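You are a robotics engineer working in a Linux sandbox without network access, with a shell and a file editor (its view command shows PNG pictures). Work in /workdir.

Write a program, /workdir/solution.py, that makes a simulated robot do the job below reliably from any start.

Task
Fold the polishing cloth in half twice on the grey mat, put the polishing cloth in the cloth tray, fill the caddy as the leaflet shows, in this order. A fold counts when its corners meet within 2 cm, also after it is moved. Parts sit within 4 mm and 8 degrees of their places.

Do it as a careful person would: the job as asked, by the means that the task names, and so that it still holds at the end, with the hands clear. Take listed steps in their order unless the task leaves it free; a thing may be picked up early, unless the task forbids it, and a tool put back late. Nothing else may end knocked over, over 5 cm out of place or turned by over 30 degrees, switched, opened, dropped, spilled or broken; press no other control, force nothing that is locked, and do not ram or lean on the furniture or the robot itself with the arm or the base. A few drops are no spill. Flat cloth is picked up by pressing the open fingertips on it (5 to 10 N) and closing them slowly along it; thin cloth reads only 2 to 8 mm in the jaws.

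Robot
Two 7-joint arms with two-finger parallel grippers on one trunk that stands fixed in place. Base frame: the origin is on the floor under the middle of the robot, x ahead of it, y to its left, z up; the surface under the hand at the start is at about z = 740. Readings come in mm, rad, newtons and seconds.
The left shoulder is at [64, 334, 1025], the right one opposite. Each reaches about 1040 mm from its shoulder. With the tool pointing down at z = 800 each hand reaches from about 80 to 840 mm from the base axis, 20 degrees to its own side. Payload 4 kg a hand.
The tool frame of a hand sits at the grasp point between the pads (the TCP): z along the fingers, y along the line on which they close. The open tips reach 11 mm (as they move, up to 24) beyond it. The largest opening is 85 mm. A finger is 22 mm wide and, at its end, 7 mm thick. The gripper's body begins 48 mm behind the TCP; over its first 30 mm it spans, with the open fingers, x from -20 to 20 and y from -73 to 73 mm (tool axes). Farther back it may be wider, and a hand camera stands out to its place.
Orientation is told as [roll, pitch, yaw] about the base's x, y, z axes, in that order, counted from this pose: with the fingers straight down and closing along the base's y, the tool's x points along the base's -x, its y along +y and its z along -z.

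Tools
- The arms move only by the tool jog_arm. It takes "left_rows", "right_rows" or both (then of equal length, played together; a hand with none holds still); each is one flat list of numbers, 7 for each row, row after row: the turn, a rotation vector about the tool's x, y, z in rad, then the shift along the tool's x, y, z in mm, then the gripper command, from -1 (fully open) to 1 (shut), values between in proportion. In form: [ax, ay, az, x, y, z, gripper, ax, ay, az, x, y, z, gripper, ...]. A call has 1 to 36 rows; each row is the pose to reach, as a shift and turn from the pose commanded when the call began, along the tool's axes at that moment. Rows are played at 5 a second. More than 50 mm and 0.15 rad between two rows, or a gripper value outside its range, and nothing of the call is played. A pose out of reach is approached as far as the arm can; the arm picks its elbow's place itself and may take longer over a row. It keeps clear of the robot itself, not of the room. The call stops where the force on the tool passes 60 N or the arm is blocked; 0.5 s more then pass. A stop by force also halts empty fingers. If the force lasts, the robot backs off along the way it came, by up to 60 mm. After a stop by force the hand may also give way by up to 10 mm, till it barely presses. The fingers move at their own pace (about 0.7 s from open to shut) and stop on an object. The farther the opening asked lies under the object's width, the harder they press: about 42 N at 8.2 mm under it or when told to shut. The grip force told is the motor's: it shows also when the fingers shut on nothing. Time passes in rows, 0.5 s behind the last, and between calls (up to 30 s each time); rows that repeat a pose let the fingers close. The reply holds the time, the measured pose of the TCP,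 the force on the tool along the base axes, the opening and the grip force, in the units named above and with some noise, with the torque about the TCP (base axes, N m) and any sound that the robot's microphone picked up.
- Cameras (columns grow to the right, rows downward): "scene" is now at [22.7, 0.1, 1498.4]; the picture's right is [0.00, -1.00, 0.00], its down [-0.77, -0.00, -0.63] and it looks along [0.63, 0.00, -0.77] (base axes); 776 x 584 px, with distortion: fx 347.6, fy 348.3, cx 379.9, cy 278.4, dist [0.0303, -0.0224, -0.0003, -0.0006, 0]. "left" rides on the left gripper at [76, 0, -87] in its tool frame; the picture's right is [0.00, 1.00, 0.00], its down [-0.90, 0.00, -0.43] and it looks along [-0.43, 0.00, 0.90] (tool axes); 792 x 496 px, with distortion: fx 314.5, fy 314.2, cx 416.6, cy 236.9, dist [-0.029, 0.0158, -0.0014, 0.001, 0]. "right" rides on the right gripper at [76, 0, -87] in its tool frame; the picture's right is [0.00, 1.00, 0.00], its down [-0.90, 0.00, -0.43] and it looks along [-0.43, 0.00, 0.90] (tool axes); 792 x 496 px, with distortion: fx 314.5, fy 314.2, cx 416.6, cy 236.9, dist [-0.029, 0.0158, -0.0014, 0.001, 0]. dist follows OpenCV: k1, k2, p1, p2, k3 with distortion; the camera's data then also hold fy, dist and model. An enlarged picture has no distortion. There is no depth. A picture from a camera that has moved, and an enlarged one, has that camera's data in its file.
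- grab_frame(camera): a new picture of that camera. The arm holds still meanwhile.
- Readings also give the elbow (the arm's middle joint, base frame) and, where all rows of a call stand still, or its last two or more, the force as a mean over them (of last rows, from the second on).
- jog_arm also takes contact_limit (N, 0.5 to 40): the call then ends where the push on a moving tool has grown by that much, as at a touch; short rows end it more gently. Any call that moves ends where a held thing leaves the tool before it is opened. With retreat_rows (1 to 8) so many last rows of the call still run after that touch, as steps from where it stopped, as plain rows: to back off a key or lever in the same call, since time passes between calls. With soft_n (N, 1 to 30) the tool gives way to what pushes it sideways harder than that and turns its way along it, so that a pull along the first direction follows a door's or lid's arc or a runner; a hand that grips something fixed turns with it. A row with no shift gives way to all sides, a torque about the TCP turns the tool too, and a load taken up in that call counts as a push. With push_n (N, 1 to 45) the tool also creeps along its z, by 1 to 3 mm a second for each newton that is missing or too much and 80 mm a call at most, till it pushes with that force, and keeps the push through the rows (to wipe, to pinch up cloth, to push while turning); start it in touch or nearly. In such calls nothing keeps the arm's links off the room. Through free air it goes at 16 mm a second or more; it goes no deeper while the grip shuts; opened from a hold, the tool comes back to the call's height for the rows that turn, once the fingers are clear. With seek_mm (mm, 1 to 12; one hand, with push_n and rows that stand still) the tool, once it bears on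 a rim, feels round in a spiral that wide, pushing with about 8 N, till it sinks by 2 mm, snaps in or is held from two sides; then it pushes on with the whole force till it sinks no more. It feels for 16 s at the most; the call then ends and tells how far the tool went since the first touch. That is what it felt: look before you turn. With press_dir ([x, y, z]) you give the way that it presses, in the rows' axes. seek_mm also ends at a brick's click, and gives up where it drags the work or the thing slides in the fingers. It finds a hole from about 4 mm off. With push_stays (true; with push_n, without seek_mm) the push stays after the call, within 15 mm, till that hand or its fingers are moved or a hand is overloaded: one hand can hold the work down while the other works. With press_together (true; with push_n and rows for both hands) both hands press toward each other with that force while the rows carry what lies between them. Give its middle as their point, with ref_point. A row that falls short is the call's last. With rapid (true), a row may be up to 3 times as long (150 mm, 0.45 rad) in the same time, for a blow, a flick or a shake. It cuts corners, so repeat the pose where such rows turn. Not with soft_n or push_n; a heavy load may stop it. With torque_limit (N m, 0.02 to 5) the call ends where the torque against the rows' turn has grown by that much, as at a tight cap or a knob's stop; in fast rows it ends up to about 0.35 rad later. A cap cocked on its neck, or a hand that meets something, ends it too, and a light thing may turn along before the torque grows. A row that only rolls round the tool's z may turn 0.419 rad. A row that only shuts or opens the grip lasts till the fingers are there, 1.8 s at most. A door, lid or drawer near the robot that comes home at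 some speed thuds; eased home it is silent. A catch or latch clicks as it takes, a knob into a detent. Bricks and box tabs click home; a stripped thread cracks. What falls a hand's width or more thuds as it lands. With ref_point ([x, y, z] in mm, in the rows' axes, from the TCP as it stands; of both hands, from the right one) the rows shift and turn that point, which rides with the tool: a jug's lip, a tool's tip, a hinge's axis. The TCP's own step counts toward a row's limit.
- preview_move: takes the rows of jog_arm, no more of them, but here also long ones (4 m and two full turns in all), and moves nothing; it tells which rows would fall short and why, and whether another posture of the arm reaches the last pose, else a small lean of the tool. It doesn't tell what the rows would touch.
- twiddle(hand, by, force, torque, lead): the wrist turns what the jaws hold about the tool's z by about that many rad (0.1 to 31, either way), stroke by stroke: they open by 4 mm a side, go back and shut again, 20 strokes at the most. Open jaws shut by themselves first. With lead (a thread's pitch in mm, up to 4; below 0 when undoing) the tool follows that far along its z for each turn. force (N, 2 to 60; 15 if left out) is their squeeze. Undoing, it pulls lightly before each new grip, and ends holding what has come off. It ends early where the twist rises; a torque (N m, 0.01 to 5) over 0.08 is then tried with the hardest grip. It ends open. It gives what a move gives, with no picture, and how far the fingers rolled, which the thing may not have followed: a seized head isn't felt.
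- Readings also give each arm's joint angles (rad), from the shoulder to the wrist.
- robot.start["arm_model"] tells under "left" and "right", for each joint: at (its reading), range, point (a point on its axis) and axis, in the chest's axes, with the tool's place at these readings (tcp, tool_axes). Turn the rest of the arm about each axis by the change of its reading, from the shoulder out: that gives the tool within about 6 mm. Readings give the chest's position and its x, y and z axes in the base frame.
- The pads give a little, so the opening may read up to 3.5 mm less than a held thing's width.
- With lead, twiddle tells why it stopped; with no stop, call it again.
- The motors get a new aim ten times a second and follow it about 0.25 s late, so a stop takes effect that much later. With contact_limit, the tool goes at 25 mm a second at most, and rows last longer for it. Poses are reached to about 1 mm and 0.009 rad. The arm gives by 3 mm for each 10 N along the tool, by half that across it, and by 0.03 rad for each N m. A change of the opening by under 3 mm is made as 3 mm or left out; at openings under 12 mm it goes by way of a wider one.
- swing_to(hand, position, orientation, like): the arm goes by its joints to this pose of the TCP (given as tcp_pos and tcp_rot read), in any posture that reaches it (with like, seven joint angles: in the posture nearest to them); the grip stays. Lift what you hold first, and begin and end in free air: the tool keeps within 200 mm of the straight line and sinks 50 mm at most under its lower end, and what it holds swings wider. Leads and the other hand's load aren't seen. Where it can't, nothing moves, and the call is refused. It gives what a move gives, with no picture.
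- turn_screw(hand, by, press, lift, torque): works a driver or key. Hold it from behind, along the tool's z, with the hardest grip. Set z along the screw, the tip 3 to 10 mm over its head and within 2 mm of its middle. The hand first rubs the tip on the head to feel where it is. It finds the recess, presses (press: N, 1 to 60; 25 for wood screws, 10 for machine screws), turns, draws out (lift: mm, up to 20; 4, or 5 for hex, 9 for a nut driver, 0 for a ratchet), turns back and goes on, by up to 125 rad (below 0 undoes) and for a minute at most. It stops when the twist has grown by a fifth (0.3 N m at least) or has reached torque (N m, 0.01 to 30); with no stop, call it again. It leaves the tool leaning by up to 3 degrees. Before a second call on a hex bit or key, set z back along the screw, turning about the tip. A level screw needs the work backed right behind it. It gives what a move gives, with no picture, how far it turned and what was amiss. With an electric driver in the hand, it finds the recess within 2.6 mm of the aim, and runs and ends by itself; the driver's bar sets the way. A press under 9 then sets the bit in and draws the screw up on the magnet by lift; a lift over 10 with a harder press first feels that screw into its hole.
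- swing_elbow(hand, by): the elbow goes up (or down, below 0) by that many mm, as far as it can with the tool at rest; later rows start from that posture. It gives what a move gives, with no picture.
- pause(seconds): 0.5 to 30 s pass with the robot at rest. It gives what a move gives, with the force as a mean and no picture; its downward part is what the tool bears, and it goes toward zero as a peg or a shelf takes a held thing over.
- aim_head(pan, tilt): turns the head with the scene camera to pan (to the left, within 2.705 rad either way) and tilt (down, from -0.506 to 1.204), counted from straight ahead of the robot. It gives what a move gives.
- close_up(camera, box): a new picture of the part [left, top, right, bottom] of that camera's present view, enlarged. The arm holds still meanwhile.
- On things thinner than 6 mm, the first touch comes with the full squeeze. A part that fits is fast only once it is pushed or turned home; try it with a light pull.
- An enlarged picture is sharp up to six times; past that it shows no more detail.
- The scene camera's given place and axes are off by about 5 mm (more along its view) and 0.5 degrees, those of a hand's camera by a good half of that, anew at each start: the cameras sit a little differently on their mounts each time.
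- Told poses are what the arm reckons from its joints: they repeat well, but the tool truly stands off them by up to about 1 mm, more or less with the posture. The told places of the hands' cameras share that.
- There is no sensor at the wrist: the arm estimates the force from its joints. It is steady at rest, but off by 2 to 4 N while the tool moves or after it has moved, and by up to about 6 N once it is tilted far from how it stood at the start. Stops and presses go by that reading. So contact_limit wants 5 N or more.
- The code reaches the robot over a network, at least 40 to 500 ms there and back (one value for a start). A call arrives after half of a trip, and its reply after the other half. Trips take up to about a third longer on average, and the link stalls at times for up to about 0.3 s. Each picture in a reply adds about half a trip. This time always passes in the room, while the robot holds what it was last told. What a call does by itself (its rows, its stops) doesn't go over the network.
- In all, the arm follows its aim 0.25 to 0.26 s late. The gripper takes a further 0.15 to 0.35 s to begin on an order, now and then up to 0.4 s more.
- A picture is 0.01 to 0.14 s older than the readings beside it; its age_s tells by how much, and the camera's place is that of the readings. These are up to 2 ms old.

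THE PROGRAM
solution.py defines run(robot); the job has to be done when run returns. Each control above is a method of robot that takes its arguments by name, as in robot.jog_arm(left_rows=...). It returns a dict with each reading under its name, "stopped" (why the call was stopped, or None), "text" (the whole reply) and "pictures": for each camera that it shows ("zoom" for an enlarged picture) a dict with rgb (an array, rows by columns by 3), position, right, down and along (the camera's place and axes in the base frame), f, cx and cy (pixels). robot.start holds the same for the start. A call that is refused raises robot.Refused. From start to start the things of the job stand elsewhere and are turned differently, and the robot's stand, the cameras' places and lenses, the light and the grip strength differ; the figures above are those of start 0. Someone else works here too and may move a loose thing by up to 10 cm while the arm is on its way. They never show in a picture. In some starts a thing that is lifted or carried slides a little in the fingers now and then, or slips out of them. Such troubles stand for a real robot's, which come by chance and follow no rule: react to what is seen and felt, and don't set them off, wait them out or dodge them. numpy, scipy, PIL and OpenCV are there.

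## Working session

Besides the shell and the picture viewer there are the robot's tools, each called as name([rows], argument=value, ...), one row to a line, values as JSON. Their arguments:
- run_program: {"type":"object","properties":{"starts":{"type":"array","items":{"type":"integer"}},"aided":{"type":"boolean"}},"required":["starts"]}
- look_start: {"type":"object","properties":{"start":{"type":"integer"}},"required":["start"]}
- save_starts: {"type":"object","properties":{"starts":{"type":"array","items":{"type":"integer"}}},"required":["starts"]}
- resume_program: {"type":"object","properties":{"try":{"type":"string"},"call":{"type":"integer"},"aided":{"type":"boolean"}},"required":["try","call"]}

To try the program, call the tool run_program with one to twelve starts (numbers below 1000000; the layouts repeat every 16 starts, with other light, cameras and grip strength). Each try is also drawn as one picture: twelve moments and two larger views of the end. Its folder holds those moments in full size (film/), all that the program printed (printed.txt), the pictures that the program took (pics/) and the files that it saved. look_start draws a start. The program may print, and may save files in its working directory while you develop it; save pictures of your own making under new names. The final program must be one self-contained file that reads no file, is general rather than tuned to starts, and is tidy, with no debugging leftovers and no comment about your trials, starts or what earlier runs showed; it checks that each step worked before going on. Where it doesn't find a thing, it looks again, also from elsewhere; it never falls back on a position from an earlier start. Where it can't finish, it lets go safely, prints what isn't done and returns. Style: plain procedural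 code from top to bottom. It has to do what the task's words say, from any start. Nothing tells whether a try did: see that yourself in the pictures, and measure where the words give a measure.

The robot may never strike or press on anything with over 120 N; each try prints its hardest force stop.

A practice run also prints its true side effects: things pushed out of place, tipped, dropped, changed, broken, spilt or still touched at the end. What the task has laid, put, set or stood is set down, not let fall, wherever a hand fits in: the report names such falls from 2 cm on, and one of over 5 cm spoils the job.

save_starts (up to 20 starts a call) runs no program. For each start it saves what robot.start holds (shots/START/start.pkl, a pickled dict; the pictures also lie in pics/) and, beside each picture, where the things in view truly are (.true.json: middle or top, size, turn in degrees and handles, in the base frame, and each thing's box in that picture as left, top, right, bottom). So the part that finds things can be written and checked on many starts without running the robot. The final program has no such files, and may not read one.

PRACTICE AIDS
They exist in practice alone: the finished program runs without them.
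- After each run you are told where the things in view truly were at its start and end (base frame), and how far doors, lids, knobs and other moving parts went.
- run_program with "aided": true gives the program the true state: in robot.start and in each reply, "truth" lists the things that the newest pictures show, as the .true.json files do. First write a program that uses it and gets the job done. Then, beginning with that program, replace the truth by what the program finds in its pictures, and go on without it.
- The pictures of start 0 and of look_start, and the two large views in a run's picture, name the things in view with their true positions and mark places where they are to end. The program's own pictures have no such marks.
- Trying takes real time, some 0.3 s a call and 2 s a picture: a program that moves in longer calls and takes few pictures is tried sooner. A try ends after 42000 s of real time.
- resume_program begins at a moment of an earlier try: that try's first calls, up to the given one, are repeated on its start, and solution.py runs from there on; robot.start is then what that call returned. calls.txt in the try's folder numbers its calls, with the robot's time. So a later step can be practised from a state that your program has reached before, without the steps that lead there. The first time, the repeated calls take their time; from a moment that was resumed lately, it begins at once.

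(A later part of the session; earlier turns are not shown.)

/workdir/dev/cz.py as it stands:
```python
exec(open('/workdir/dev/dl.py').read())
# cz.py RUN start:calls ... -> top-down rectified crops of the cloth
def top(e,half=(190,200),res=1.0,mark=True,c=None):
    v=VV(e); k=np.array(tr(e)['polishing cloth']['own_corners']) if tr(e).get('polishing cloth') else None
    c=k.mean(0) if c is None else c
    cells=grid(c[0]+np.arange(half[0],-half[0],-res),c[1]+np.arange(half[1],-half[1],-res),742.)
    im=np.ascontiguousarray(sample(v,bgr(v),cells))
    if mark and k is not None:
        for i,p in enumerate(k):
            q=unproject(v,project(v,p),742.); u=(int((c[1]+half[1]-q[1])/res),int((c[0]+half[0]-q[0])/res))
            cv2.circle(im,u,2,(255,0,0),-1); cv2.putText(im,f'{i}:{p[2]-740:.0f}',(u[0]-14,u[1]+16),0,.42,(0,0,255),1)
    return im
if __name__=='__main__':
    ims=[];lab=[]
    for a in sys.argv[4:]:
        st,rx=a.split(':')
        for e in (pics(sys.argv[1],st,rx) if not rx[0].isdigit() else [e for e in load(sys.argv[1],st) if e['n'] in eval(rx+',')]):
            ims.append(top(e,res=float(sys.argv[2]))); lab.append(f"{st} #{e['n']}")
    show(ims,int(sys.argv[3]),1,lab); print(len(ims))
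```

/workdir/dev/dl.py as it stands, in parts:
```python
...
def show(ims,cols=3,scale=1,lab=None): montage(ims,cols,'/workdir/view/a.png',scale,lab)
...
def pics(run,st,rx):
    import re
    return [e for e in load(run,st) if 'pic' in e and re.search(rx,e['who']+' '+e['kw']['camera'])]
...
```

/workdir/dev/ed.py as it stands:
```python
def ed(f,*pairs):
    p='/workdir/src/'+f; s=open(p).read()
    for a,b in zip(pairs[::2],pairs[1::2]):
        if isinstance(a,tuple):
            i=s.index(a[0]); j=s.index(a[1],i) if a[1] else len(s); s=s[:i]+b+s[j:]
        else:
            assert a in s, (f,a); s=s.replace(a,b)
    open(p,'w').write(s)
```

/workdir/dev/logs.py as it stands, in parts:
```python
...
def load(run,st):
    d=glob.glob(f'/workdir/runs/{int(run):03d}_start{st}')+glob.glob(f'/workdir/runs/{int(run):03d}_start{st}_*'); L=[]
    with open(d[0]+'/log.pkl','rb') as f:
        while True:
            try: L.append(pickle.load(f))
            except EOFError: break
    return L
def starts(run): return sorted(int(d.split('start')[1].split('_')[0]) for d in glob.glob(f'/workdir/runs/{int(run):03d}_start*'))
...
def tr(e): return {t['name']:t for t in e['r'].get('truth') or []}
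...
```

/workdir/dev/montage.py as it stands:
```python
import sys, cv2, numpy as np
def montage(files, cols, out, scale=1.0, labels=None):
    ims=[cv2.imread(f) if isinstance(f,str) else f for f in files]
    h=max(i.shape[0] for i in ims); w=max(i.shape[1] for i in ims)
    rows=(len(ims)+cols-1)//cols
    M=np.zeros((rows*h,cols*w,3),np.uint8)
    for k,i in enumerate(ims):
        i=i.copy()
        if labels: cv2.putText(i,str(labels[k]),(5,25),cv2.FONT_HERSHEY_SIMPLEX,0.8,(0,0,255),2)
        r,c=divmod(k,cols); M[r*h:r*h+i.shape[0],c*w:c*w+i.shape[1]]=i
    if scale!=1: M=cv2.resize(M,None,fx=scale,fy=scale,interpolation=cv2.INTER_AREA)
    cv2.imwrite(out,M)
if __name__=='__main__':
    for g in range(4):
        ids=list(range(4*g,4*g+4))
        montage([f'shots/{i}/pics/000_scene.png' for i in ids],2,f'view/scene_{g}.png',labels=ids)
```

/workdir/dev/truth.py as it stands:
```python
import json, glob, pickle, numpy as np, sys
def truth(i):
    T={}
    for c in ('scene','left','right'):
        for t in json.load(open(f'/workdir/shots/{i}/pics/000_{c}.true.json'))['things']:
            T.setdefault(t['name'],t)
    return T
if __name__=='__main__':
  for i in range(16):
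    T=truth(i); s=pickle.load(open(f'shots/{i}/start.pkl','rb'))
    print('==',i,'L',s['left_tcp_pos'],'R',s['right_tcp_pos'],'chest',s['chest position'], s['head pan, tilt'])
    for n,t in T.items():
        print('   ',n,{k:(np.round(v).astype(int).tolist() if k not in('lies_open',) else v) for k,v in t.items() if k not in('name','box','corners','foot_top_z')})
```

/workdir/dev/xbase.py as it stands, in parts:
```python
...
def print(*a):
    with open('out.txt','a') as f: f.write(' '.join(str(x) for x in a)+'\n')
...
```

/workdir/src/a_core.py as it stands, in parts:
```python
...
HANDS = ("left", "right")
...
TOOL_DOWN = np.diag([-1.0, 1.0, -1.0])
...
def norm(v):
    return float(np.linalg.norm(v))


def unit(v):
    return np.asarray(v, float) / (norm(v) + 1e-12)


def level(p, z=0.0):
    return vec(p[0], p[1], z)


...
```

```bash
cd /workdir; cat > dev/q9.py <<'EOF'
exec(open('/workdir/dev/dl.py').read())
np.set_printoptions(precision=0,suppress=True,linewidth=200)
rows=[]
for run in (15,16):
  for st in starts(run):
    L=load(run,st); last=None; pin={}; k=None
    for i,e in enumerate(L):
        if 'left_tcp_pos' in e['r']: last=e['r']
        T=tr(e)
        if 'polishing cloth' in T: k=np.array(T['polishing cloth']['own_corners'])
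        if e['name']=='jog_arm' and e['who'].startswith('pinch') and 'contact_limit' in e['kw']:
            n=L[i+1]
            for h in HANDS:
                if h+'_rows' in e['kw'] and n['name']=='jog_arm':
                    r=n['r']; R=Rotation.from_euler('xyz',r[h+'_tcp_rot']).as_matrix()@TOOL_DOWN; p=np.array(r[h+'_tcp_pos'])
                    inw=unit(level(p-np.array(e['r'][h+'_tcp_pos']))); j=np.linalg.norm((k-p)[:,:2],axis=1).argmin()
                    pin[h]=(np.sign(inw@R[:,1]),j,round((p-k[j])@inw),round((p-k[j])@np.cross(Z,inw)),round(k[j][2]-740))
        if 'pic' in e and 'lay_out<fold_once' in e['who'] or 'pic' in e and 'lay_out<lay_out<fold_once' in e['who']:
            nxt=next((f for f in L[i+1:] if 'pic' in f and 'polishing cloth' in tr(f)),None); k2=np.array(tr(nxt)['polishing cloth']['own_corners'])
            for h in HANDS:
                R=Rotation.from_euler('xyz',last[h+'_tcp_rot']).as_matrix()@TOOL_DOWN; p=np.array(last[h+'_tcp_pos'])+24*R[:,2]
                s,j,b,sd,kz=pin[h]; q=(k[j]-p)@R
                rows.append((j%2,j,h,run,st,e['n'],'bite',b,'side',sd,'kz0',kz,'| held: inward',round(q[1]*s),'across',round(q[0]),'beyond tips',round(q[2]),'W',last[h+'_gripper_width'],'| after kz',round(k2[j][2]-740)))
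for r in sorted(rows): print(*r[1:])
EOF
python3 dev/q9.py
```

```text
0 left 15 59 81 bite 30 side 0 kz0 10 | held: inward 1 across -4 beyond tips -13 W 1.6 | after kz 12
0 left 15 80 250 bite 32 side 10 kz0 1 | held: inward 0 across -9 beyond tips -2 W 2.3 | after kz 3
0 left 15 80 274 bite 34 side 2 kz0 1 | held: inward 0 across -2 beyond tips -2 W 2.3 | after kz 2
0 right 15 20 75 bite 21 side -10 kz0 1 | held: inward -1 across -11 beyond tips 0 W 2.5 | after kz 2
0 right 15 46 156 bite 31 side -3 kz0 1 | held: inward 0 across -4 beyond tips 0 W 1.5 | after kz 3
0 right 15 46 180 bite 35 side -3 kz0 1 | held: inward 0 across -3 beyond tips 0 W 1.5 | after kz 3
0 right 15 80 114 bite 26 side -5 kz0 1 | held: inward 0 across -4 beyond tips 0 W 2.0 | after kz 1
0 right 15 104 86 bite 31 side -1 kz0 1 | held: inward 0 across 1 beyond tips -1 W 1.6 | after kz 1
0 right 15 104 117 bite 31 side 1 kz0 1 | held: inward 0 across 1 beyond tips -2 W 1.3 | after kz 1
0 right 15 113 72 bite 31 side -2 kz0 2 | held: inward 0 across -2 beyond tips -2 W 1.6 | after kz 36
0 right 15 113 96 bite 30 side -2 kz0 1 | held: inward -1 across -2 beyond tips -4 W 1.6 | after kz 41
0 right 15 137 93 bite 29 side -2 kz0 3 | held: inward 0 across -3 beyond tips -3 W 1.6 | after kz 5
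0 right 15 167 139 bite 30 side -4 kz0 5 | held: inward 0 across 4 beyond tips -12 W 1.5 | after kz 44
0 right 15 167 163 bite 31 side -2 kz0 8 | held: inward 0 across 6 beyond tips -13 W 1.9 | after kz 49
0 right 15 189 72 bite 31 side -2 kz0 3 | held: inward 0 across 0 beyond tips -4 W 1.4 | after kz 12
2 left 15 46 144 bite 34 side -1 kz0 8 | held: inward -1 across -3 beyond tips -9 W 1.5 | after kz 29
2 left 15 46 168 bite 32 side -4 kz0 2 | held: inward -1 across 4 beyond tips 0 W 1.5 | after kz 9
2 left 15 80 102 bite 34 side -5 kz0 13 | held: inward 0 across 9 beyond tips -15 W 2.0 | after kz 7
2 left 15 104 105 bite 32 side -1 kz0 1 | held: inward 0 across 2 beyond tips 1 W 1.6 | after kz 3
2 left 15 113 84 bite 39 side -8 kz0 1 | held: inward -2 across 0 beyond tips -9 W 2.0 | after kz 3
2 left 15 113 108 bite 31 side 4 kz0 1 | held: inward -1 across -3 beyond tips 1 W 1.6 | after kz 3
2 left 15 167 151 bite 33 side 4 kz0 1 | held: inward 0 across -4 beyond tips 0 W 1.9 | after kz 16
2 right 15 59 69 bite 30 side -2 kz0 1 | held: inward 0 across -1 beyond tips 5 W 2.4 | after kz 2
2 right 15 80 238 bite 28 side -1 kz0 15 | held: inward 0 across 1 beyond tips -16 W 2.0 | after kz 48
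2 right 15 80 262 bite 32 side -2 kz0 12 | held: inward 0 across 1 beyond tips -15 W 2.0 | after kz 46
1 left 15 46 156 bite 28 side 10 kz0 1 | held: inward -4 across -10 beyond tips 4 W 2.8 | after kz 3
1 left 15 46 180 bite 33 side -6 kz0 1 | held: inward -1 across 5 beyond tips 1 W 2.5 | after kz 2
1 left 15 59 69 bite 35 side 3 kz0 15 | held: inward 0 across 1 beyond tips -18 W 2.4 | after kz 28
1 left 15 167 139 bite 30 side 22 kz0 1 | held: inward -9 across -16 beyond tips -1 W 1.9 | after kz 2
1 left 15 167 163 bite 29 side 1 kz0 3 | held: inward -1 across -1 beyond tips 0 W 2.3 | after kz 2
1 right 15 80 102 bite 28 side -4 kz0 1 | held: inward 0 across -4 beyond tips 0 W 2.0 | after kz 31
1 right 15 80 250 bite 29 side -14 kz0 6 | held: inward 0 across -13 beyond tips -8 W 2.3 | after kz 32
1 right 15 80 274 bite 28 side -8 kz0 10 | held: inward 0 across -8 beyond tips -11 W 2.3 | after kz 34
1 right 15 104 105 bite 9 side 31 kz0 1 | held: inward -12 across 35 beyond tips 4 W 2.3 | after kz 3
1 right 15 113 84 bite 31 side -6 kz0 2 | held: inward -1 across -6 beyond tips -2 W 2.4 | after kz 32
1 right 15 113 108 bite 29 side -9 kz0 1 | held: inward -1 across -10 beyond tips -1 W 2.8 | after kz 32
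3 left 15 20 75 bite 29 side -2 kz0 1 | held: inward 0 across 1 beyond tips 1 W 1.7 | after kz 1
3 left 15 80 114 bite 30 side -1 kz0 1 | held: inward 0 across -1 beyond tips 0 W 2.3 | after kz 1
3 left 15 80 238 bite 30 side -2 kz0 14 | held: inward 0 across -1 beyond tips -14 W 2.9 | after kz 11
3 left 15 80 262 bite 34 side 15 kz0 13 | held: inward -1 across -13 beyond tips -15 W 2.9 | after kz 17
3 left 15 104 86 bite 32 side -5 kz0 2 | held: inward 0 across 4 beyond tips -5 W 2.0 | after kz 12
3 left 15 104 117 bite 30 side 0 kz0 1 | held: inward 0 across -1 beyond tips -5 W 2.0 | after kz 12
3 left 15 113 72 bite 25 side -1 kz0 19 | held: inward 0 across 2 beyond tips -18 W 2.4 | after kz 7
3 left 15 113 96 bite 27 side -4 kz0 20 | held: inward 0 across 6 beyond tips -19 W 2.4 | after kz 9
3 left 15 137 93 bite 29 side 8 kz0 1 | held: inward -1 across -6 beyond tips 0 W 2.3 | after kz 23
3 left 15 189 72 bite 31 side -4 kz0 1 | held: inward -1 across 4 beyond tips 1 W 2.5 | after kz 1
3 right 15 46 144 bite 32 side -6 kz0 20 | held: inward 0 across -8 beyond tips -20 W 2.5 | after kz 21
3 right 15 46 168 bite 29 side -12 kz0 22 | held: inward 0 across -14 beyond tips -21 W 2.8 | after kz 20
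3 right 15 59 81 bite 31 side -7 kz0 2 | held: inward 0 across -10 beyond tips -2 W 2.8 | after kz 1
3 right 15 167 151 bite 35 side -10 kz0 5 | held: inward -1 across -9 beyond tips -8 W 1.9 | after kz 32
```

```bash
cd /workdir; cat > dev/q10.py <<'EOF'
src=open('/workdir/dev/cz.py').read().split("if __name__")[0]; exec(src)
ims=[];lab=[]
for st in starts(16):
    e=pics(16,st,'take_heap')[0]
    ims.append(top(e,half=(125,125),res=0.72,c=np.array(tr(e)['polishing cloth'].get('middle') or tr(e)['polishing cloth'].get('top')))); lab.append(f"{st} L{st%16}")
show(ims,4,1,lab)
EOF
python3 dev/q10.py && echo ok
```

```text
Traceback (most recent call last):
  File "/workdir/dev/q10.py", line 5, in <module>
    ims.append(top(e,half=(125,125),res=0.72,c=np.array(tr(e)['polishing cloth'].get('middle') or tr(e)['polishing cloth'].get('top')))); lab.append(f"{st} L{st%16}")
               ~~~^^^^^^^^^^^^^^^^^^^^^^^^^^^^^^^^^^^^^^^^^^^^^^^^^^^^^^^^^^^^^^^^^^^^^^^^^^^^^^^^^^^^^^^^^^^^^^^^^^^^^^^^^^^^^^^^^^^^^
  File "<string>", line 6, in top
IndexError: too many indices for array: array is 0-dimensional, but 1 were indexed
```

```bash
cd /workdir; cat > dev/q10.py <<'EOF'
src=open('/workdir/dev/cz.py').read().split("if __name__")[0]; exec(src)
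ims=[];lab=[]
for st in starts(16):
    e=pics(16,st,'take_heap')[0]; k=np.array(tr(e)['polishing cloth']['own_corners'])
    ims.append(top(e,half=(125,125),res=0.72,c=k.mean(0))); lab.append(f"{st} L{st%16}")
print(tr(e)['polishing cloth'])
show(ims,4,1,lab)
EOF
python3 dev/q10.py && echo ok
```

```text
{'name': 'polishing cloth', 'centre': [443.0, 14.0, 758.0], 'corners': [[539.0, 14.0, 746.0], [447.0, 110.0, 762.0], [329.0, -16.0, 741.0], [496.0, -63.0, 741.0]], 'top_z': 798.0, 'own_corners': [[539.0, 14.0, 746.0], [496.0, -63.0, 741.0], [356.0, 20.0, 741.0], [477.0, 101.0, 745.0]], 'lies_open': 0.26}
ok
```

View /workdir/view/a.png

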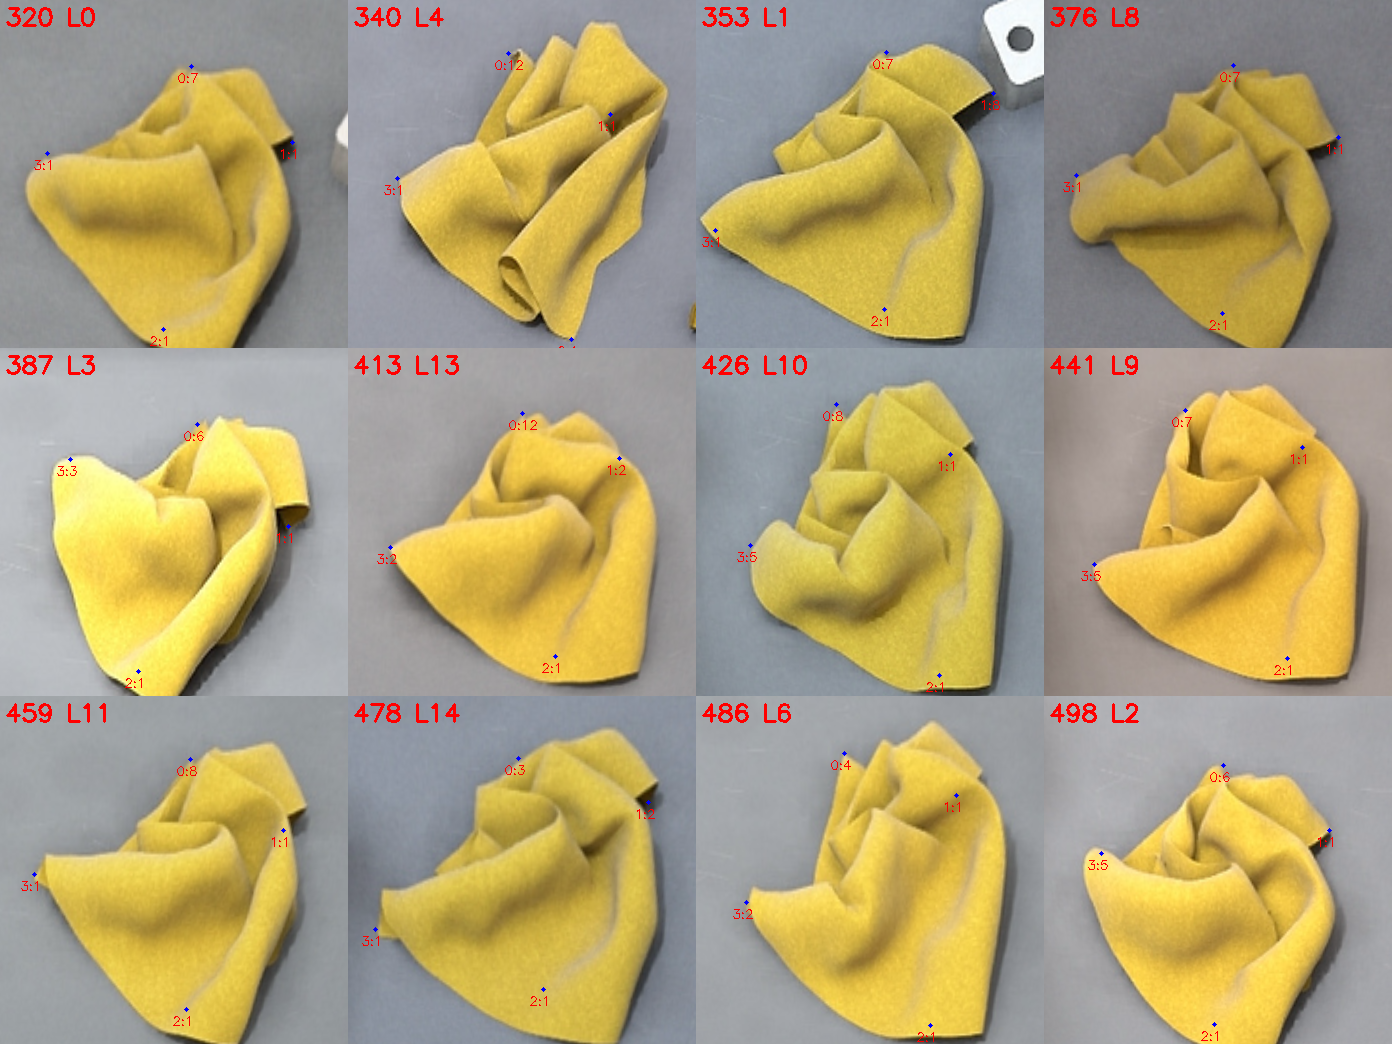

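```bash
cd /workdir
for s in 20 59 80 146 167; do echo "== $s"; grep -nE "^(FAILED|REFUSED|took|plan|survey)" runs/015_start$s/out.txt | grep -vE "cloth|whole" | cut -c1-190 | tail -16; done
```

```text
== 20
295:survey [] [624,-450,768] 1.60 [] [801,-433,740] [0,0,1] [704,-437,740] [0,0,1] [504,-550,752] [0.58,-0.82,0] [510,-296,748] [0.02,-1,0]
296:plan cleaner bottle 25.23 0.30 1 0 [801,-433,812] [0.3,0,-0.96] [0.96,0,0.3]
304:took cleaner bottle [797,-432,740] [0,0,1] 33.30 17.20
334:survey [] [624,-450,768] 1.60 ['cle'] [705,-438,740] [0,0,1] [506,-549,752] [0.42,-0.91,0] [510,-296,748] [0.02,-1,0]
335:plan dust blower 5.31 0.55 1 0 [705,-438,799] [0.26,-0.45,-0.85] [0.43,-0.74,0.52]
344:took dust blower [705,-439,740] [0,0,1] 44.00 10.10
370:survey [] [624,-450,768] 1.60 ['cle', 'dus'] [505,-549,752] [0.51,-0.86,0] [510,-296,748] [0.02,-1,0]
371:FAILED fill_hole swab tube there is no place to put the swab tube
380:survey [] [624,-450,768] 1.60 ['cle', 'dus'] [505,-550,752] [0.55,-0.84,0] [511,-296,748] [0.01,-1,0]
381:FAILED fill_hole swab tube there is no place to put the swab tube
390:survey [] [624,-450,768] 1.60 ['cle', 'dus'] [505,-549,752] [0.55,-0.84,0] [510,-296,748] [0.02,-1,0]
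391:plan lens brush 16.45 1.57 1 17.45 [511,-360,766] [-0,0,-1] [0.02,-1,-0]
400:took lens brush [510,-296,748] [0.03,-1,0] 17.90 25.40
411:plan lens brush 11.69 1.00 -1 22.01 [543,-237,767] [0.48,-0.25,-0.84] [0.75,-0.38,0.54]
422:took lens brush [609,-273,748] [-0.89,0.46,0] 17.90 28.20
426:REFUSED swing_to swing<travel<bring_over_hole<insert it found no way there; nothing moved
== 59
278:plan cleaner bottle 22.87 0.30 -1 0 [449,-480,812] [-0.15,-0.26,-0.96] [0.48,0.83,-0.3]
287:took cleaner bottle [445,-478,740] [0,0,1] 32.80 14.70
317:survey [] [675,-362,768] 3.02 ['cle'] [659,-467,740] [0,0,1] [571,-501,740] [0,0,1] [508,-328,748] [-0.1,-1,0]
318:plan dust blower 4.02 0.55 1 0 [659,-467,799] [0.14,-0.5,-0.85] [0.22,-0.82,0.52]
327:took dust blower [661,-468,740] [0,0,1] 44.00 10.60
356:survey [] [676,-362,768] 3.02 ['cle', 'dus'] [571,-502,740] [0,0,1] [508,-328,748] [-0.1,-1,0]
357:plan swab tube 15.43 0.30 -1 12 [572,-498,823] [-0.08,-0.29,-0.96] [0.25,0.92,-0.3]
366:took swab tube [568,-500,740] [0,0,1] 24.80 17.90
370:FAILED fill_hole swab tube the right hand was stopped on its way
384:survey [] [676,-362,768] 3.02 ['cle', 'dus'] [508,-329,748] [-0.1,-1,0] [564,-454,752] [-0.94,-0.33,0]
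385:FAILED fill_hole swab tube there is no place to put the swab tube
394:survey [] [676,-362,768] 3.02 ['cle', 'dus'] [508,-328,748] [-0.1,-1,0] [564,-455,752] [-0.95,-0.33,0]
395:plan lens brush 15.97 1.57 1 17.45 [502,-392,766] [0,0,-1] [-0.1,-1,-0]
404:took lens brush [510,-328,748] [-0.09,-1,0] 18.00 23.30
415:plan lens brush 16.76 1.00 1 22.01 [492,-207,767] [0.48,-0.25,-0.84] [-0.75,0.38,-0.54]
424:took lens brush [562,-242,748] [-0.9,0.45,0] 18.00 25.20
== 80
483:plan cleaner bottle 10.48 0.75 1 0 [910,-444,812] [0.48,-0.48,-0.73] [0.52,-0.52,0.68]
492:took cleaner bottle [902,-444,740] [0,0,1] 32.50 13.50
519:survey [] [623,-223,768] 4.15 ['cle'] [619,-460,740] [0,0,1] [546,-399,740] [0,0,1] [479,-260,748] [-0.22,-0.98,0]
520:plan dust blower 19.87 0.55 -1 12 [619,-454,809] [-0,-0.52,-0.85] [0,0.85,-0.52]
529:took dust blower [617,-463,740] [0,0,1] 44.40 12.10
556:survey [] [623,-223,768] 4.14 ['cle', 'dus'] [544,-399,740] [0,0,1] [479,-259,748] [-0.22,-0.98,0]
557:plan swab tube 26.82 0 1 0 [544,-399,812] [0,0,-1] [1,0,0]
565:took swab tube [541,-398,740] [0,0,1] 24.40 16.50
594:survey [] [622,-223,768] 4.15 ['cle', 'dus', 'swa'] [480,-259,748] [-0.22,-0.97,0]
595:plan lens brush 15.23 1.90 1 20.16 [467,-315,768] [-0.07,-0.32,-0.95] [-0.21,-0.92,0.32]
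604:took lens brush [481,-261,748] [-0.22,-0.98,0] 18.00 23.40
615:plan lens brush 15.63 0.80 -1 23.63 [487,-114,765] [0.62,-0.32,-0.72] [0.64,-0.33,0.7]
625:plan lens brush 14.26 1.20 1 20.48 [503,45,768] [-0.33,-0.15,-0.93] [0.84,0.4,-0.36]
634:plan lens brush -111.65 0.80 1 23.63 [637,111,765] [-0.66,0.21,-0.72] [0.68,-0.21,-0.7]
635:FAILED fill_hole lens brush the lens brush can't be reached
639:FAILED fill_hole lens brush the right elbow would meet the wall
== 146
314:survey [] [624,-371,768] 0.92 [] [474,-283,740] [0,0,1] [493,-415,740] [0,0,1] [567,-293,740] [0,0,1] [444,-213,748] [-1,-0.01,0]
315:plan cleaner bottle 27.77 0 1 0 [474,-283,812] [0,0,-1] [1,0,0]
323:took cleaner bottle [469,-281,740] [0,0,1] 33.10 16.30
350:survey [] [624,-371,768] 0.92 ['cle'] [493,-415,740] [0,0,1] [567,-293,740] [0,0,1] [444,-213,748] [-1,-0.01,0]
351:plan dust blower 10.73 0.75 1 0 [493,-415,799] [-0,-0.68,-0.73] [-0,-0.73,0.68]
360:took dust blower [493,-415,740] [0,0,1] 43.30 9.40
364:FAILED fill_hole dust blower the right hand was stopped on its way
377:survey [] [624,-371,768] 0.92 ['cle'] [567,-293,740] [0,0,1] [444,-213,748] [-1,-0.01,0] [627,-132,754] [-0.16,0.97,0.2]
378:plan dust blower 10.04 0.80 -1 0.00 [617,-75,765] [0.09,-0.54,-0.84] [0.14,-0.83,0.54]
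387:took dust blower [626,-133,754] [-0.09,0.98,0.2] 43.30 9.30
395:FAILED fill_hole dust blower the right elbow would meet the wall
397:REFUSED swing_to swing<travel<set_down<free_hands it found no way there; nothing moved
408:FAILED fill_hole swab tube there is no clear way for the right hand
410:FAILED fill_hole swab tube there is no clear way for the right hand
412:FAILED fill_hole lens brush there is no clear way for the right hand
414:FAILED fill_hole lens brush there is no clear way for the right hand
== 167
377:took dust blower [566,-426,740] [0,0,1] 43.70 12.20
403:survey [] [580,-229,768] 4.55 ['cle', 'dus'] [371,-325,748] [0.43,-0.9,0] [344,-276,740] [0,0,1]
404:plan swab tube 25.06 0 1 0 [344,-276,812] [0,0,-1] [1,0,0]
412:took swab tube [343,-275,740] [0,0,1] 24.30 21.60
450:survey [] [581,-222,768] 1.42 [] [372,-325,748] [0.45,-0.89,0] [567,-305,740] [0,0,1] [575,-246,740] [0,0,1] [584,-188,740] [0,0,1]
451:plan lens brush 12.65 1.90 1 20.16 [398,-377,768] [0.14,-0.29,-0.95] [0.42,-0.85,0.32]
460:took lens brush [373,-324,748] [0.43,-0.9,0] 17.90 37.00
471:plan lens brush -4.81 1.00 1 22.01 [393,-160,767] [0.48,-0.25,-0.84] [-0.75,0.38,-0.54]
483:took lens brush [462,-193,748] [-0.9,0.43,0] 17.90 33.70
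503:FAILED fill_hole lens brush the caddy is not to be seen
534:survey [] [581,-222,768] 1.41 [] [567,-305,740] [0,0,1] [575,-247,740] [0,0,1] [585,-189,740] [0,0,1] [341,-312,748] [0.99,0.14,0]
535:plan lens brush 13.45 1.57 1 17.45 [404,-303,766] [-0,-0,-1] [0.99,0.14,-0]
543:took lens brush [341,-312,748] [0.99,0.14,0] 17.90 32.20
554:plan lens brush -4.90 1.00 1 22.01 [393,-160,767] [0.48,-0.25,-0.84] [-0.75,0.38,-0.54]
559:plan lens brush -116.60 1.00 1 22.01 [705,-196,767] [-0.54,-0.02,-0.84] [0.84,0.03,-0.54]
560:FAILED fill_hole lens brush the lens brush can't be reached
```

```bash
cd /workdir; echo 59; sed -n '364,372p' runs/015_start59/out.txt | cut -c1-330; echo 146; sed -n '358,366p;385,398p' runs/015_start146/out.txt | cut -c1-330; echo 20; sed -n '420,432p' runs/015_start20/out.txt | cut -c1-260; cat > dev/q11.py <<'EOF'
exec(open('/workdir/dev/dl.py').read())
st,name=sys.argv[2],sys.argv[3]; last=None
for e in load(sys.argv[1],st):
    T=tr(e)
    for n in T:
        if name in n:
            t=T[n]; p=np.array(t.get('centre') or t.get('top'))
            if last is None or norm(p-last)>3: print(e['n'],e['who'],{k:v for k,v in t.items() if k not in('name','box','size')}); last=p
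EOF
python3 dev/q11.py 15 20 swab; python3 dev/q11.py 15 80 brush; python3 dev/q11.py 15 167 "four-hole"
```

```text
59
#195 [432 3821] jog_a take<fill_hole<attempt |r [568.5,-496.2,822.7] F[-2,-2,1] w43.6 e[356,-372,1321] j1.04 
#196 [435 3827] jog_a take<fill_hole<attempt |r [568.6,-496.4,823.0] F[0,-1,1] w24.8 e[356,-372,1321] j1.04 
took swab tube [568,-500,740] [0,0,1] 24.80 17.90
#197 [437 3832] jog_a take<fill_hole<attempt |r [568.9,-496.6,845.2] F[0,-1,-2] w24.4 e[346,-372,1331] j1.06 
go [569,-338,1010] 22.25 13 [array([ 568.6, -496.4,  845. ]), array([ 568.6       , -337.84440874, 1010.        ])]
#198 [438 3835] jog_a go<travel<bring_over_hole |r [568.8,-462.1,881.5] F[-1,-1,1] w18.4 e[329,-354,1347] j0.97 stopped in row 2 (right hand): the held thing left the tool; the commanded pose is now the measured one
FAILED fill_hole swab tube the right hand was stopped on its way
go [569,-338,970] 56.52 13 [array([ 568.8, -462.1,  881.5]), array([ 568.8       , -337.84440874,  970.        ])]
#199 [440 3840] jog_a go<travel<park |r [568.4,-338.3,968.7] F[-2,0,1] w18.4 e[301,-302,1368] j0.67 
146
#176 [441 3479] jog_a take<fill_hole<attempt |r [493.5,-415.4,799.1] F[1,-1,1] w69.9 e[354,-226,1307] j0.52 
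#177 [444 3493] jog_a take<fill_hole<attempt |r [493.2,-415.0,799.1] F[1,-1,1] w43.3 e[354,-226,1308] j0.52 
took dust blower [493,-415,740] [0,0,1] 43.30 9.40
#178 [445 3498] jog_a take<fill_hole<attempt |r [493.1,-415.2,820.6] F[1,-1,-1] w43.3 e[342,-236,1322] j0.55 
go [493,-288,1010] 38.36 13 [array([ 493.2, -415. ,  821.1]), array([ 493.2       , -287.94291435, 1010.        ])]
#179 [448 3510] jog_a go<travel<bring_over_hole |r [494.0,-286.8,1010.2] F[0,0,-1] w39.9 e[256,-222,1381] j0.50 heard: thud stopped in row 9 (right hand): the held thing left the tool; the commanded pose is now the measured one
FAILED fill_hole dust blower the right hand was stopped on its way
#180 [454 3536] swing swing<travel<park<survey |r [214.9,-288.2,1000.1] F[2,0,1] w39.9 e[-64,-370,1425] j0.27 
go [215,-320,1000] 61.92 13 [array([ 214.9, -288.2, 1000.1]), array([ 215., -320., 1000.])]
#187 [472 3587] jog_a take<fill_hole<attempt |r [620.3,-76.4,764.9] F[1,1,1] w69.9 e[376,-84,1153] j0.56 
#188 [475 3594] jog_a take<fill_hole<attempt |r [620.2,-75.4,766.0] F[1,3,3] w43.3 e[376,-84,1154] j0.56 
took dust blower [626,-133,754] [-0.09,0.98,0.2] 43.30 9.30
#189 [476 3598] jog_a take<fill_hole<attempt |r [619.8,-76.1,787.9] F[-1,0,-1] w43.3 e[373,-85,1165] j0.52 
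go [549,-75,1010] 50.91 13 [array([620.2, -75.4, 788. ]), array([ 549.13225001,  -75.4       , 1010.        ])]
#190 [479 3606] jog_a go<travel<bring_over_hole |r [549.6,-75.2,1009.7] F[0,-1,-1] w43.3 e[300,-115,1296] j0.23 
#191 [484 3622] swing swing<travel<bring_over_hole<insert |r [823.9,-287.7,1010.3] F[0,2,-1] w43.7 e[323,-342,1353] j0.61 
go [634,-357,847] 9.28 7.28 [array([ 823.9, -287.7, 1010.3]), array([ 634.38583646, -357.10653147, 1010.3       ])]
#192 [485 3626] jog_a go<travel<bring_over_hole |r [742.1,-317.1,1010.1] F[-1,1,-1] w43.7 e[261,-376,1392] j0.81 
#193 [486 3629] swing go<travel<bring_over_hole |r [742.8,-317.1,1010.0] F[-1,1,-1] w43.7 e[261,-376,1391] j0.81 right hand out of reach,approached as far as the arm can: row 1
FAILED fill_hole dust blower the right elbow would meet the wall
#194 [488 3634] jog_a free_hands<attempt<experiment |r [742.8,-317.7,1040.1] F[1,1,-3] w43.3 e[249,-364,1399] j0.74 
REFUSED swing_to swing<travel<set_down<free_hands it found no way there; nothing moved
#195 [496 3658] swing swing<travel<set_down<free_hands |r [430.2,-249.4,1030.0] F[0,0,-1] w43.7 e[140,-319,1438] j0.79 
20
#215 [460 3720] jog_a take<fill_hole<attempt |r [542.5,-238.4,766.8] F[1,1,1] w37.5 e[239,-41,1273] j0.40 
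#216 [462 3725] jog_a take<fill_hole<attempt |r [542.5,-238.4,766.8] F[1,1,1] w17.9 e[239,-41,1273] j0.40 
took lens brush [609,-273,748] [-0.89,0.46,0] 17.90 28.20
#217 [463 3729] jog_a take<fill_hole<attempt |r [543.0,-237.9,788.7] F[-1,0,1] w17.9 e[250,-100,1322] j0.41 
go [542,-238,1010] 50.46 13 [array([ 542.5, -238.4,  788.8]), array([ 542.5, -238.4, 1010. ])]
#218 [466 3737] jog_a go<travel<bring_over_hole |r [542.2,-239.0,1010.4] F[0,1,1] w17.9 e[156,-292,1433] j0.67 
REFUSED swing_to swing<travel<bring_over_hole<insert it found no way there; nothing moved
#219 [470 3749] swing swing<travel<bring_over_hole<insert |r [430.7,-250.0,1029.8] F[0,0,0] w17.9 e[140,-319,1438] j0.79 
#220 [479 3774] swing swing<travel<bring_over_hole<insert |r [610.3,-387.4,1010.3] F[1,0,0] w17.9 e[195,-305,1423] j0.39 
go [610,-525,863] 14.63 13 [array([ 610.3, -387.4, 1010.3]), array([ 609.93631454, -525.24816655,  863.3762525 ])]
#221 [481 3781] jog_a go<travel<bring_over_hole |r [610.0,-525.7,863.3] F[2,0,0] w17.9 e[329,-407,1339] j0.28 
#222 [481 3782] close bring_over_hole<insert<fill_hole scene
#223 [481 3784] close bring_over_hole<insert<fill_hole right
1 get_ready<experiment {'centre': [510.0, -555.0, 782.0], 'yaw': -35.0, 'tilt': 0, 'foot_top_z': [740.0, 824.0]}
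1 get_ready<experiment {'centre': [465.0, -322.0, 748.0], 'yaw': 77.0, 'tilt': 90, 'foot_top_z': [740.0, 756.0]}
346 take<shift_part<fill_hole {'centre': [467.0, -322.0, 770.0], 'yaw': 138.0, 'tilt': 90, 'foot_top_z': [762.0, 778.0]}
347 go<travel<set_down {'centre': [467.0, -291.0, 991.0], 'yaw': 161.0, 'tilt': 90, 'foot_top_z': [983.0, 999.0]}
348 swing<travel<set_down<shift_part {'centre': [503.0, -122.0, 991.0], 'yaw': 53.0, 'tilt': 90, 'foot_top_z': [983.0, 998.0]}
349 go<travel<set_down {'centre': [503.0, -123.0, 770.0], 'yaw': 74.0, 'tilt': 90, 'foot_top_z': [762.0, 778.0]}
350 set_down<shift_part<fill_hole {'centre': [503.0, -122.0, 749.0], 'yaw': 5.0, 'tilt': 91, 'foot_top_z': [740.0, 757.0]}
1 get_ready<experiment {'centre': [581.0, -228.0, 754.0], 'yaw': 171.0, 'tilt': 0, 'foot_top_z': [740.0, 768.0]}
```

```bash
cd /workdir; sed -n '399,411p' runs/015_start146/out.txt | cut -c1-260; tail -5 runs/015_start146/out.txt | cut -c1-200; grep -hE "^caddy" runs/015_start{167,46,76,104}/out.txt | awk '{print $NF}' | tr '\n' ' '; sed -n '440,450p' runs/015_start167/out.txt | cut -c1-200; cat dev/g2.py; cat dev/truth.py
```

```text
#196 [503 3684] swing swing<travel<set_down<free_hands |r [424.6,-93.3,1010.7] F[1,0,-2] w43.3 e[70,-328,1445] j0.22 
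go [644,-193,821] -104.99 -103.09 [array([ 424.6,  -93.3, 1010.7]), array([ 643.74413499, -193.25847536,  900.        ])]
#197 [507 3695] jog_a go<travel<set_down |r [643.6,-191.8,820.5] F[0,0,-1] w43.3 e[359,-373,1317] j0.30 
#198 [509 3700] jog_a set_down<free_hands<attempt |r [644.5,-191.8,806.5] F[0,0,0] w43.3 e[371,-375,1305] j0.28 stopped in row 5 (right hand): the force on the tool changed by as much as was asked; the commanded pose now lies on the row's line,as far along as 
#199 [510 3703] jog_a set_down<free_hands<attempt |r [644.5,-191.7,806.5] F[0,0,-1] w43.3 e[371,-375,1305] j0.28 
#200 [512 3708] jog_a let_go<set_down<free_hands |r [644.5,-191.7,806.5] F[0,0,-1] w58.5 e[371,-375,1305] j0.28 
#201 [513 3710] jog_a let_go<set_down<free_hands |r [644.5,-191.8,806.5] F[1,0,-1] w58.5 e[371,-375,1305] j0.28 
#202 [515 3715] jog_a free_hands<attempt<experiment |r [643.9,-191.3,896.5] F[0,0,-1] w73.3 e[293,-357,1374] j0.44 
go [874,-192,970] -113.14 -96.71 [array([ 644.5, -191.8,  896.5]), array([ 874.13225001, -191.8       ,  970.        ])]
FAILED fill_hole swab tube there is no clear way for the right hand
go [874,-191,970] -113.14 -96.85 [array([ 643.9, -191.3,  896.5]), array([ 874.13225001, -191.3       ,  970.        ])]
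FAILED fill_hole swab tube there is no clear way for the right hand
go [874,-191,970] -113.14 -96.85 [array([ 643.9, -191.3,  896.5]), array([ 874.13225001, -191.3       ,  970.        ])]
    ~~~~^^^^^^^^^^^^^^^^^^^^^^^^^^^^^^^^^^^^^^^^^^^^^^^^^^^^^^^^^^^^^^^^^^^^^^^^^^^^
  File "solution.py", line 65, in need
    raise Failed(trouble)
<run_path>.Failed: there is no clear way for the right hand

0.68 0.90 0.65 0.68 0.68 0.68 0.69 0.61 0.66 0.54 0.60 0.44 0.47 0.37 0.22 0.38 0.30 0.20 0.11 0.16 0.21 0.15 0.21 0.29 0.29 0.68 0.94 0.66 0.71 0.71 0.71 0.75 0.64 0.65 0.51 0.54 0.45 0.15 0.20 0.49 0.66 0.85 0.63 0.68 0.69 0.69 0.74 0.61 0.68 0.49 0.51 0.43 0.07 0.26 0.62 0.91 0.59 0.71 0.71 0.87 0.70 0.70 0.70 0.87 0.71 0.76 0.62 0.64 0.50 0.50 0.41 0.42 0.46 caddy [581,-222,1] 0.30
seated cleaner bottle [2.17,2.43] -639.05
part cleaner bottle [562,-312,784] 0.81 0.53 -0.26 -0.77
part cleaner bottle [520,145,784] -1.80 -2.37 -2.24
seated dust blower [8,-54] 0.00
part dust blower [575,-247,797] 0.95 0.66 0.64 0.56
seated swab tube [-11,48] 0.00
part swab tube [579,-185,782] 0.61 0.18 -0.45 -0.43
seated lens brush [-0.35,4] -592.60
part lens brush [417,-355,782] -0.17 0.86 0.89
survey [] [581,-222,768] 1.42 [] [372,-325,748] [0.45,-0.89,0] [567,-305,740] [0,0,1] [575,-246,740] [0,0,1] [584,-188,740] [0,0,1]
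def experiment(robot):
    get_ready(robot)
    for name in PARTS:
        try: attempt(fill_hole,name,tries=3)
        except Failed as e: say('gave up',name,e)
    park('right'); look('scene',state['caddy'][0]+40*Z,130)
import json, glob, pickle, numpy as np, sys
def truth(i):
    T={}
    for c in ('scene','left','right'):
        for t in json.load(open(f'/workdir/shots/{i}/pics/000_{c}.true.json'))['things']:
            T.setdefault(t['name'],t)
    return T
if __name__=='__main__':
  for i in range(16):
    T=truth(i); s=pickle.load(open(f'shots/{i}/start.pkl','rb'))
    print('==',i,'L',s['left_tcp_pos'],'R',s['right_tcp_pos'],'chest',s['chest position'], s['head pan, tilt'])
    for n,t in T.items():
        print('   ',n,{k:(np.round(v).astype(int).tolist() if k not in('lies_open',) else v) for k,v in t.items() if k not in('name','box','corners','foot_top_z')})
```

```bash
cd /workdir; cat dev/p2.py | head -70; python3 dev/truth.py | grep -E "^==|caddy|bottle|blower|swab|brush" | sed -E "s/'size': \[[^]]*\], ?//; s/, 'tilt': [0-9]+//; s/'centre': //; s/'yaw': //; s/L \[.*//" | tr -d '\n' | sed 's/== /\n/g; s/  */ /g; s/four-hole //g; s/cleaner //g; s/dust //g; s/ tube//g; s/lens //g; s/[{}]//g'
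```

```text
import sys; sys.path.insert(0,'/workdir/dev')
from ed import ed
ed('a_core.py',
('    for first in range(0, len(next','def swing'),'''    while rows[hand]:
        count = safe_rows(rows.get("right", []))
        if count == 0:
            state["now"] = state["robot"].swing_elbow(hand="right", by=150)
            count = safe_rows(rows["right"])
            need(count, "the right elbow would meet the wall")
        lists = {}
        for hand in ways:
            p0, R0 = state["aim"][hand]
            lists[hand + "_rows"] = [
                float(number) for p, R, gap in rows[hand][:count]
                for number in (*Rotation.from_matrix(R0.T @ R).as_rotvec(), *R0.T @ (p - p0), 1 - 2 * gap / OPEN)]
        state["now"] = now = state["robot"].jog_arm(**lists, **options)
        arrived = not now["stopped"] and "out of reach" not in now["text"]
        for hand in ways:
            p, R, state["gap"][hand] = rows[hand][:count][-1]
            state["aim"][hand] = (p, R) if arrived and "push_n" not in options else pose(hand)
            del rows[hand][:count]
        if not arrived:
            return False
    return True


def arm_at(hand, angles):
    """The tool's place and rotation, the joints' places and their axes at these joint angles."""
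    model, R, shift, points, axes = state["arms"][hand], np.eye(3), state["now"]["chest position"], [], []
    for at, point, axis, angle in zip(model["at"], model["point"], model["axis"], angles):
        points.append(R @ point + shift)
        axes.append(R @ axis)
        turn = spin(axes[-1], angle - at)
        R, shift = turn @ R, turn @ (shift - points[-1]) + points[-1]
    return R @ model["tcp"] + shift, R @ np.transpose(model["tool_axes"]), np.array(points), np.array(axes)


def safe_rows(rows):
    """How many of these rows the right arm can play, by the least joint motion, before its elbow nears the wall."""
    angles = joints("right")
    for count, (p, R, _) in enumerate(rows[:36]):
        for _ in range(3):
            at, turned, points, axes = arm_at("right", angles)
            slopes = np.hstack([np.cross(axes, at - points) / 1000, axes]).T
            angles = angles + np.linalg.lstsq(slopes, np.append((p - at) / 1000, turn_between(turned, R)), rcond=0.01)[0]
        if points[3, 1] < min(state.get("wall", -490) + 110, posture("right", p, R)[1][1] - 20):
            return count
    return 36


''',
'''def upright(camera_side):''','''def turn_between(first, second):
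    return Rotation.from_matrix(second @ first.T).as_rotvec()


def upright(camera_side):''')
ed('e_paths.py','''def turn_between(first, second):
    return Rotation.from_matrix(second @ first.T).as_rotvec()


''','')
ed('x_run.py','cameras={},\n                 fix=','cameras={},\n                 arms=start["arm_model"], fix=')

0 caddy [623, -223, 754], 147 bottle [902, -445, 796], 73 blower [618, -462, 804], 132 swab [542, -399, 782], 159 brush [465, -322, 748], 77
1 caddy [572, -216, 754], -157 bottle [709, -330, 796], 71 blower [333, -321, 804], 40 swab [501, -363, 782], 31 brush [415, -286, 748], 94
2 caddy [623, -372, 754], -38 bottle [471, -281, 796], 3 blower [493, -416, 804], 100 swab [567, -108, 782], -90 brush [423, -219, 748], 91
3 caddy [678, -294, 754], -92 bottle [596, -136, 796], -25 blower [868, -440, 804], 87 swab [712, -376, 782], -160 brush [493, -279, 748], 68
4 caddy [624, -451, 754], 1 bottle [797, -432, 796], -145 blower [705, -439, 804], -94 swab [510, -555, 782], -35 brush [530, -341, 748], 62
5 caddy [684, -239, 754], -132 bottle [594, -427, 796], -114 blower [781, -407, 804], -48 swab [467, -383, 782], 51 brush [528, -268, 748], 121
6 caddy [543, -305, 754], -98 bottle [731, -423, 796], 19 blower [376, -82, 804], -70 swab [631, -100, 782], -140 brush [364, -304, 748], 113
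7 caddy [581, -228, 754], 171 bottle [330, -181, 796], -71 blower [566, -425, 804], -157 swab [428, -218, 782], -147 brush [401, -381, 748], 116
8 caddy [412, -268, 754], 172 bottle [476, -525, 796], -143 blower [633, -353, 804], -52 swab [603, -209, 782], 22 brush [318, -409, 748], 84 caddy leaflet [789, -287, 873], -89
9 caddy [509, -289, 754], 20 bottle [670, -252, 796], 63 blower [672, -358, 804], -29 swab [361, -166, 782], 105 brush [385, -339, 748], 96
10 caddy [621, -320, 754], -100 bottle [534, -412, 796], 64 blower [741, -466, 804], -146 swab [559, -151, 782], 5 brush [467, -383, 748], 84
11 caddy [676, -361, 754], 83 bottle [447, -476, 796], 16 blower [660, -467, 804], 33 swab [569, -499, 782], -175 brush [504, -390, 748], 84
12 caddy [708, -204, 754], 126 bottle [813, -341, 796], -93 blower [644, -396, 804], -154 swab [471, -452, 782], -99 brush [529, -400, 748], 104
13 caddy [618, -433, 754], -78 bottle [652, -546, 796], 134 blower [486, -547, 804], -171 swab [551, -285, 782], -48 brush [405, -412, 748], 71
14 caddy [666, -343, 754], 112 bottle [579, -508, 796], 113 blower [503, -362, 804], 32 swab [458, -501, 782], 83 brush [427, -301, 748], 107
15 caddy [602, -316, 754], -89 bottle [510, -247, 796], -87 blower [711, -158, 804], -52 swab [657, -406, 782], 143 brush [438, -262, 748], 96
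```

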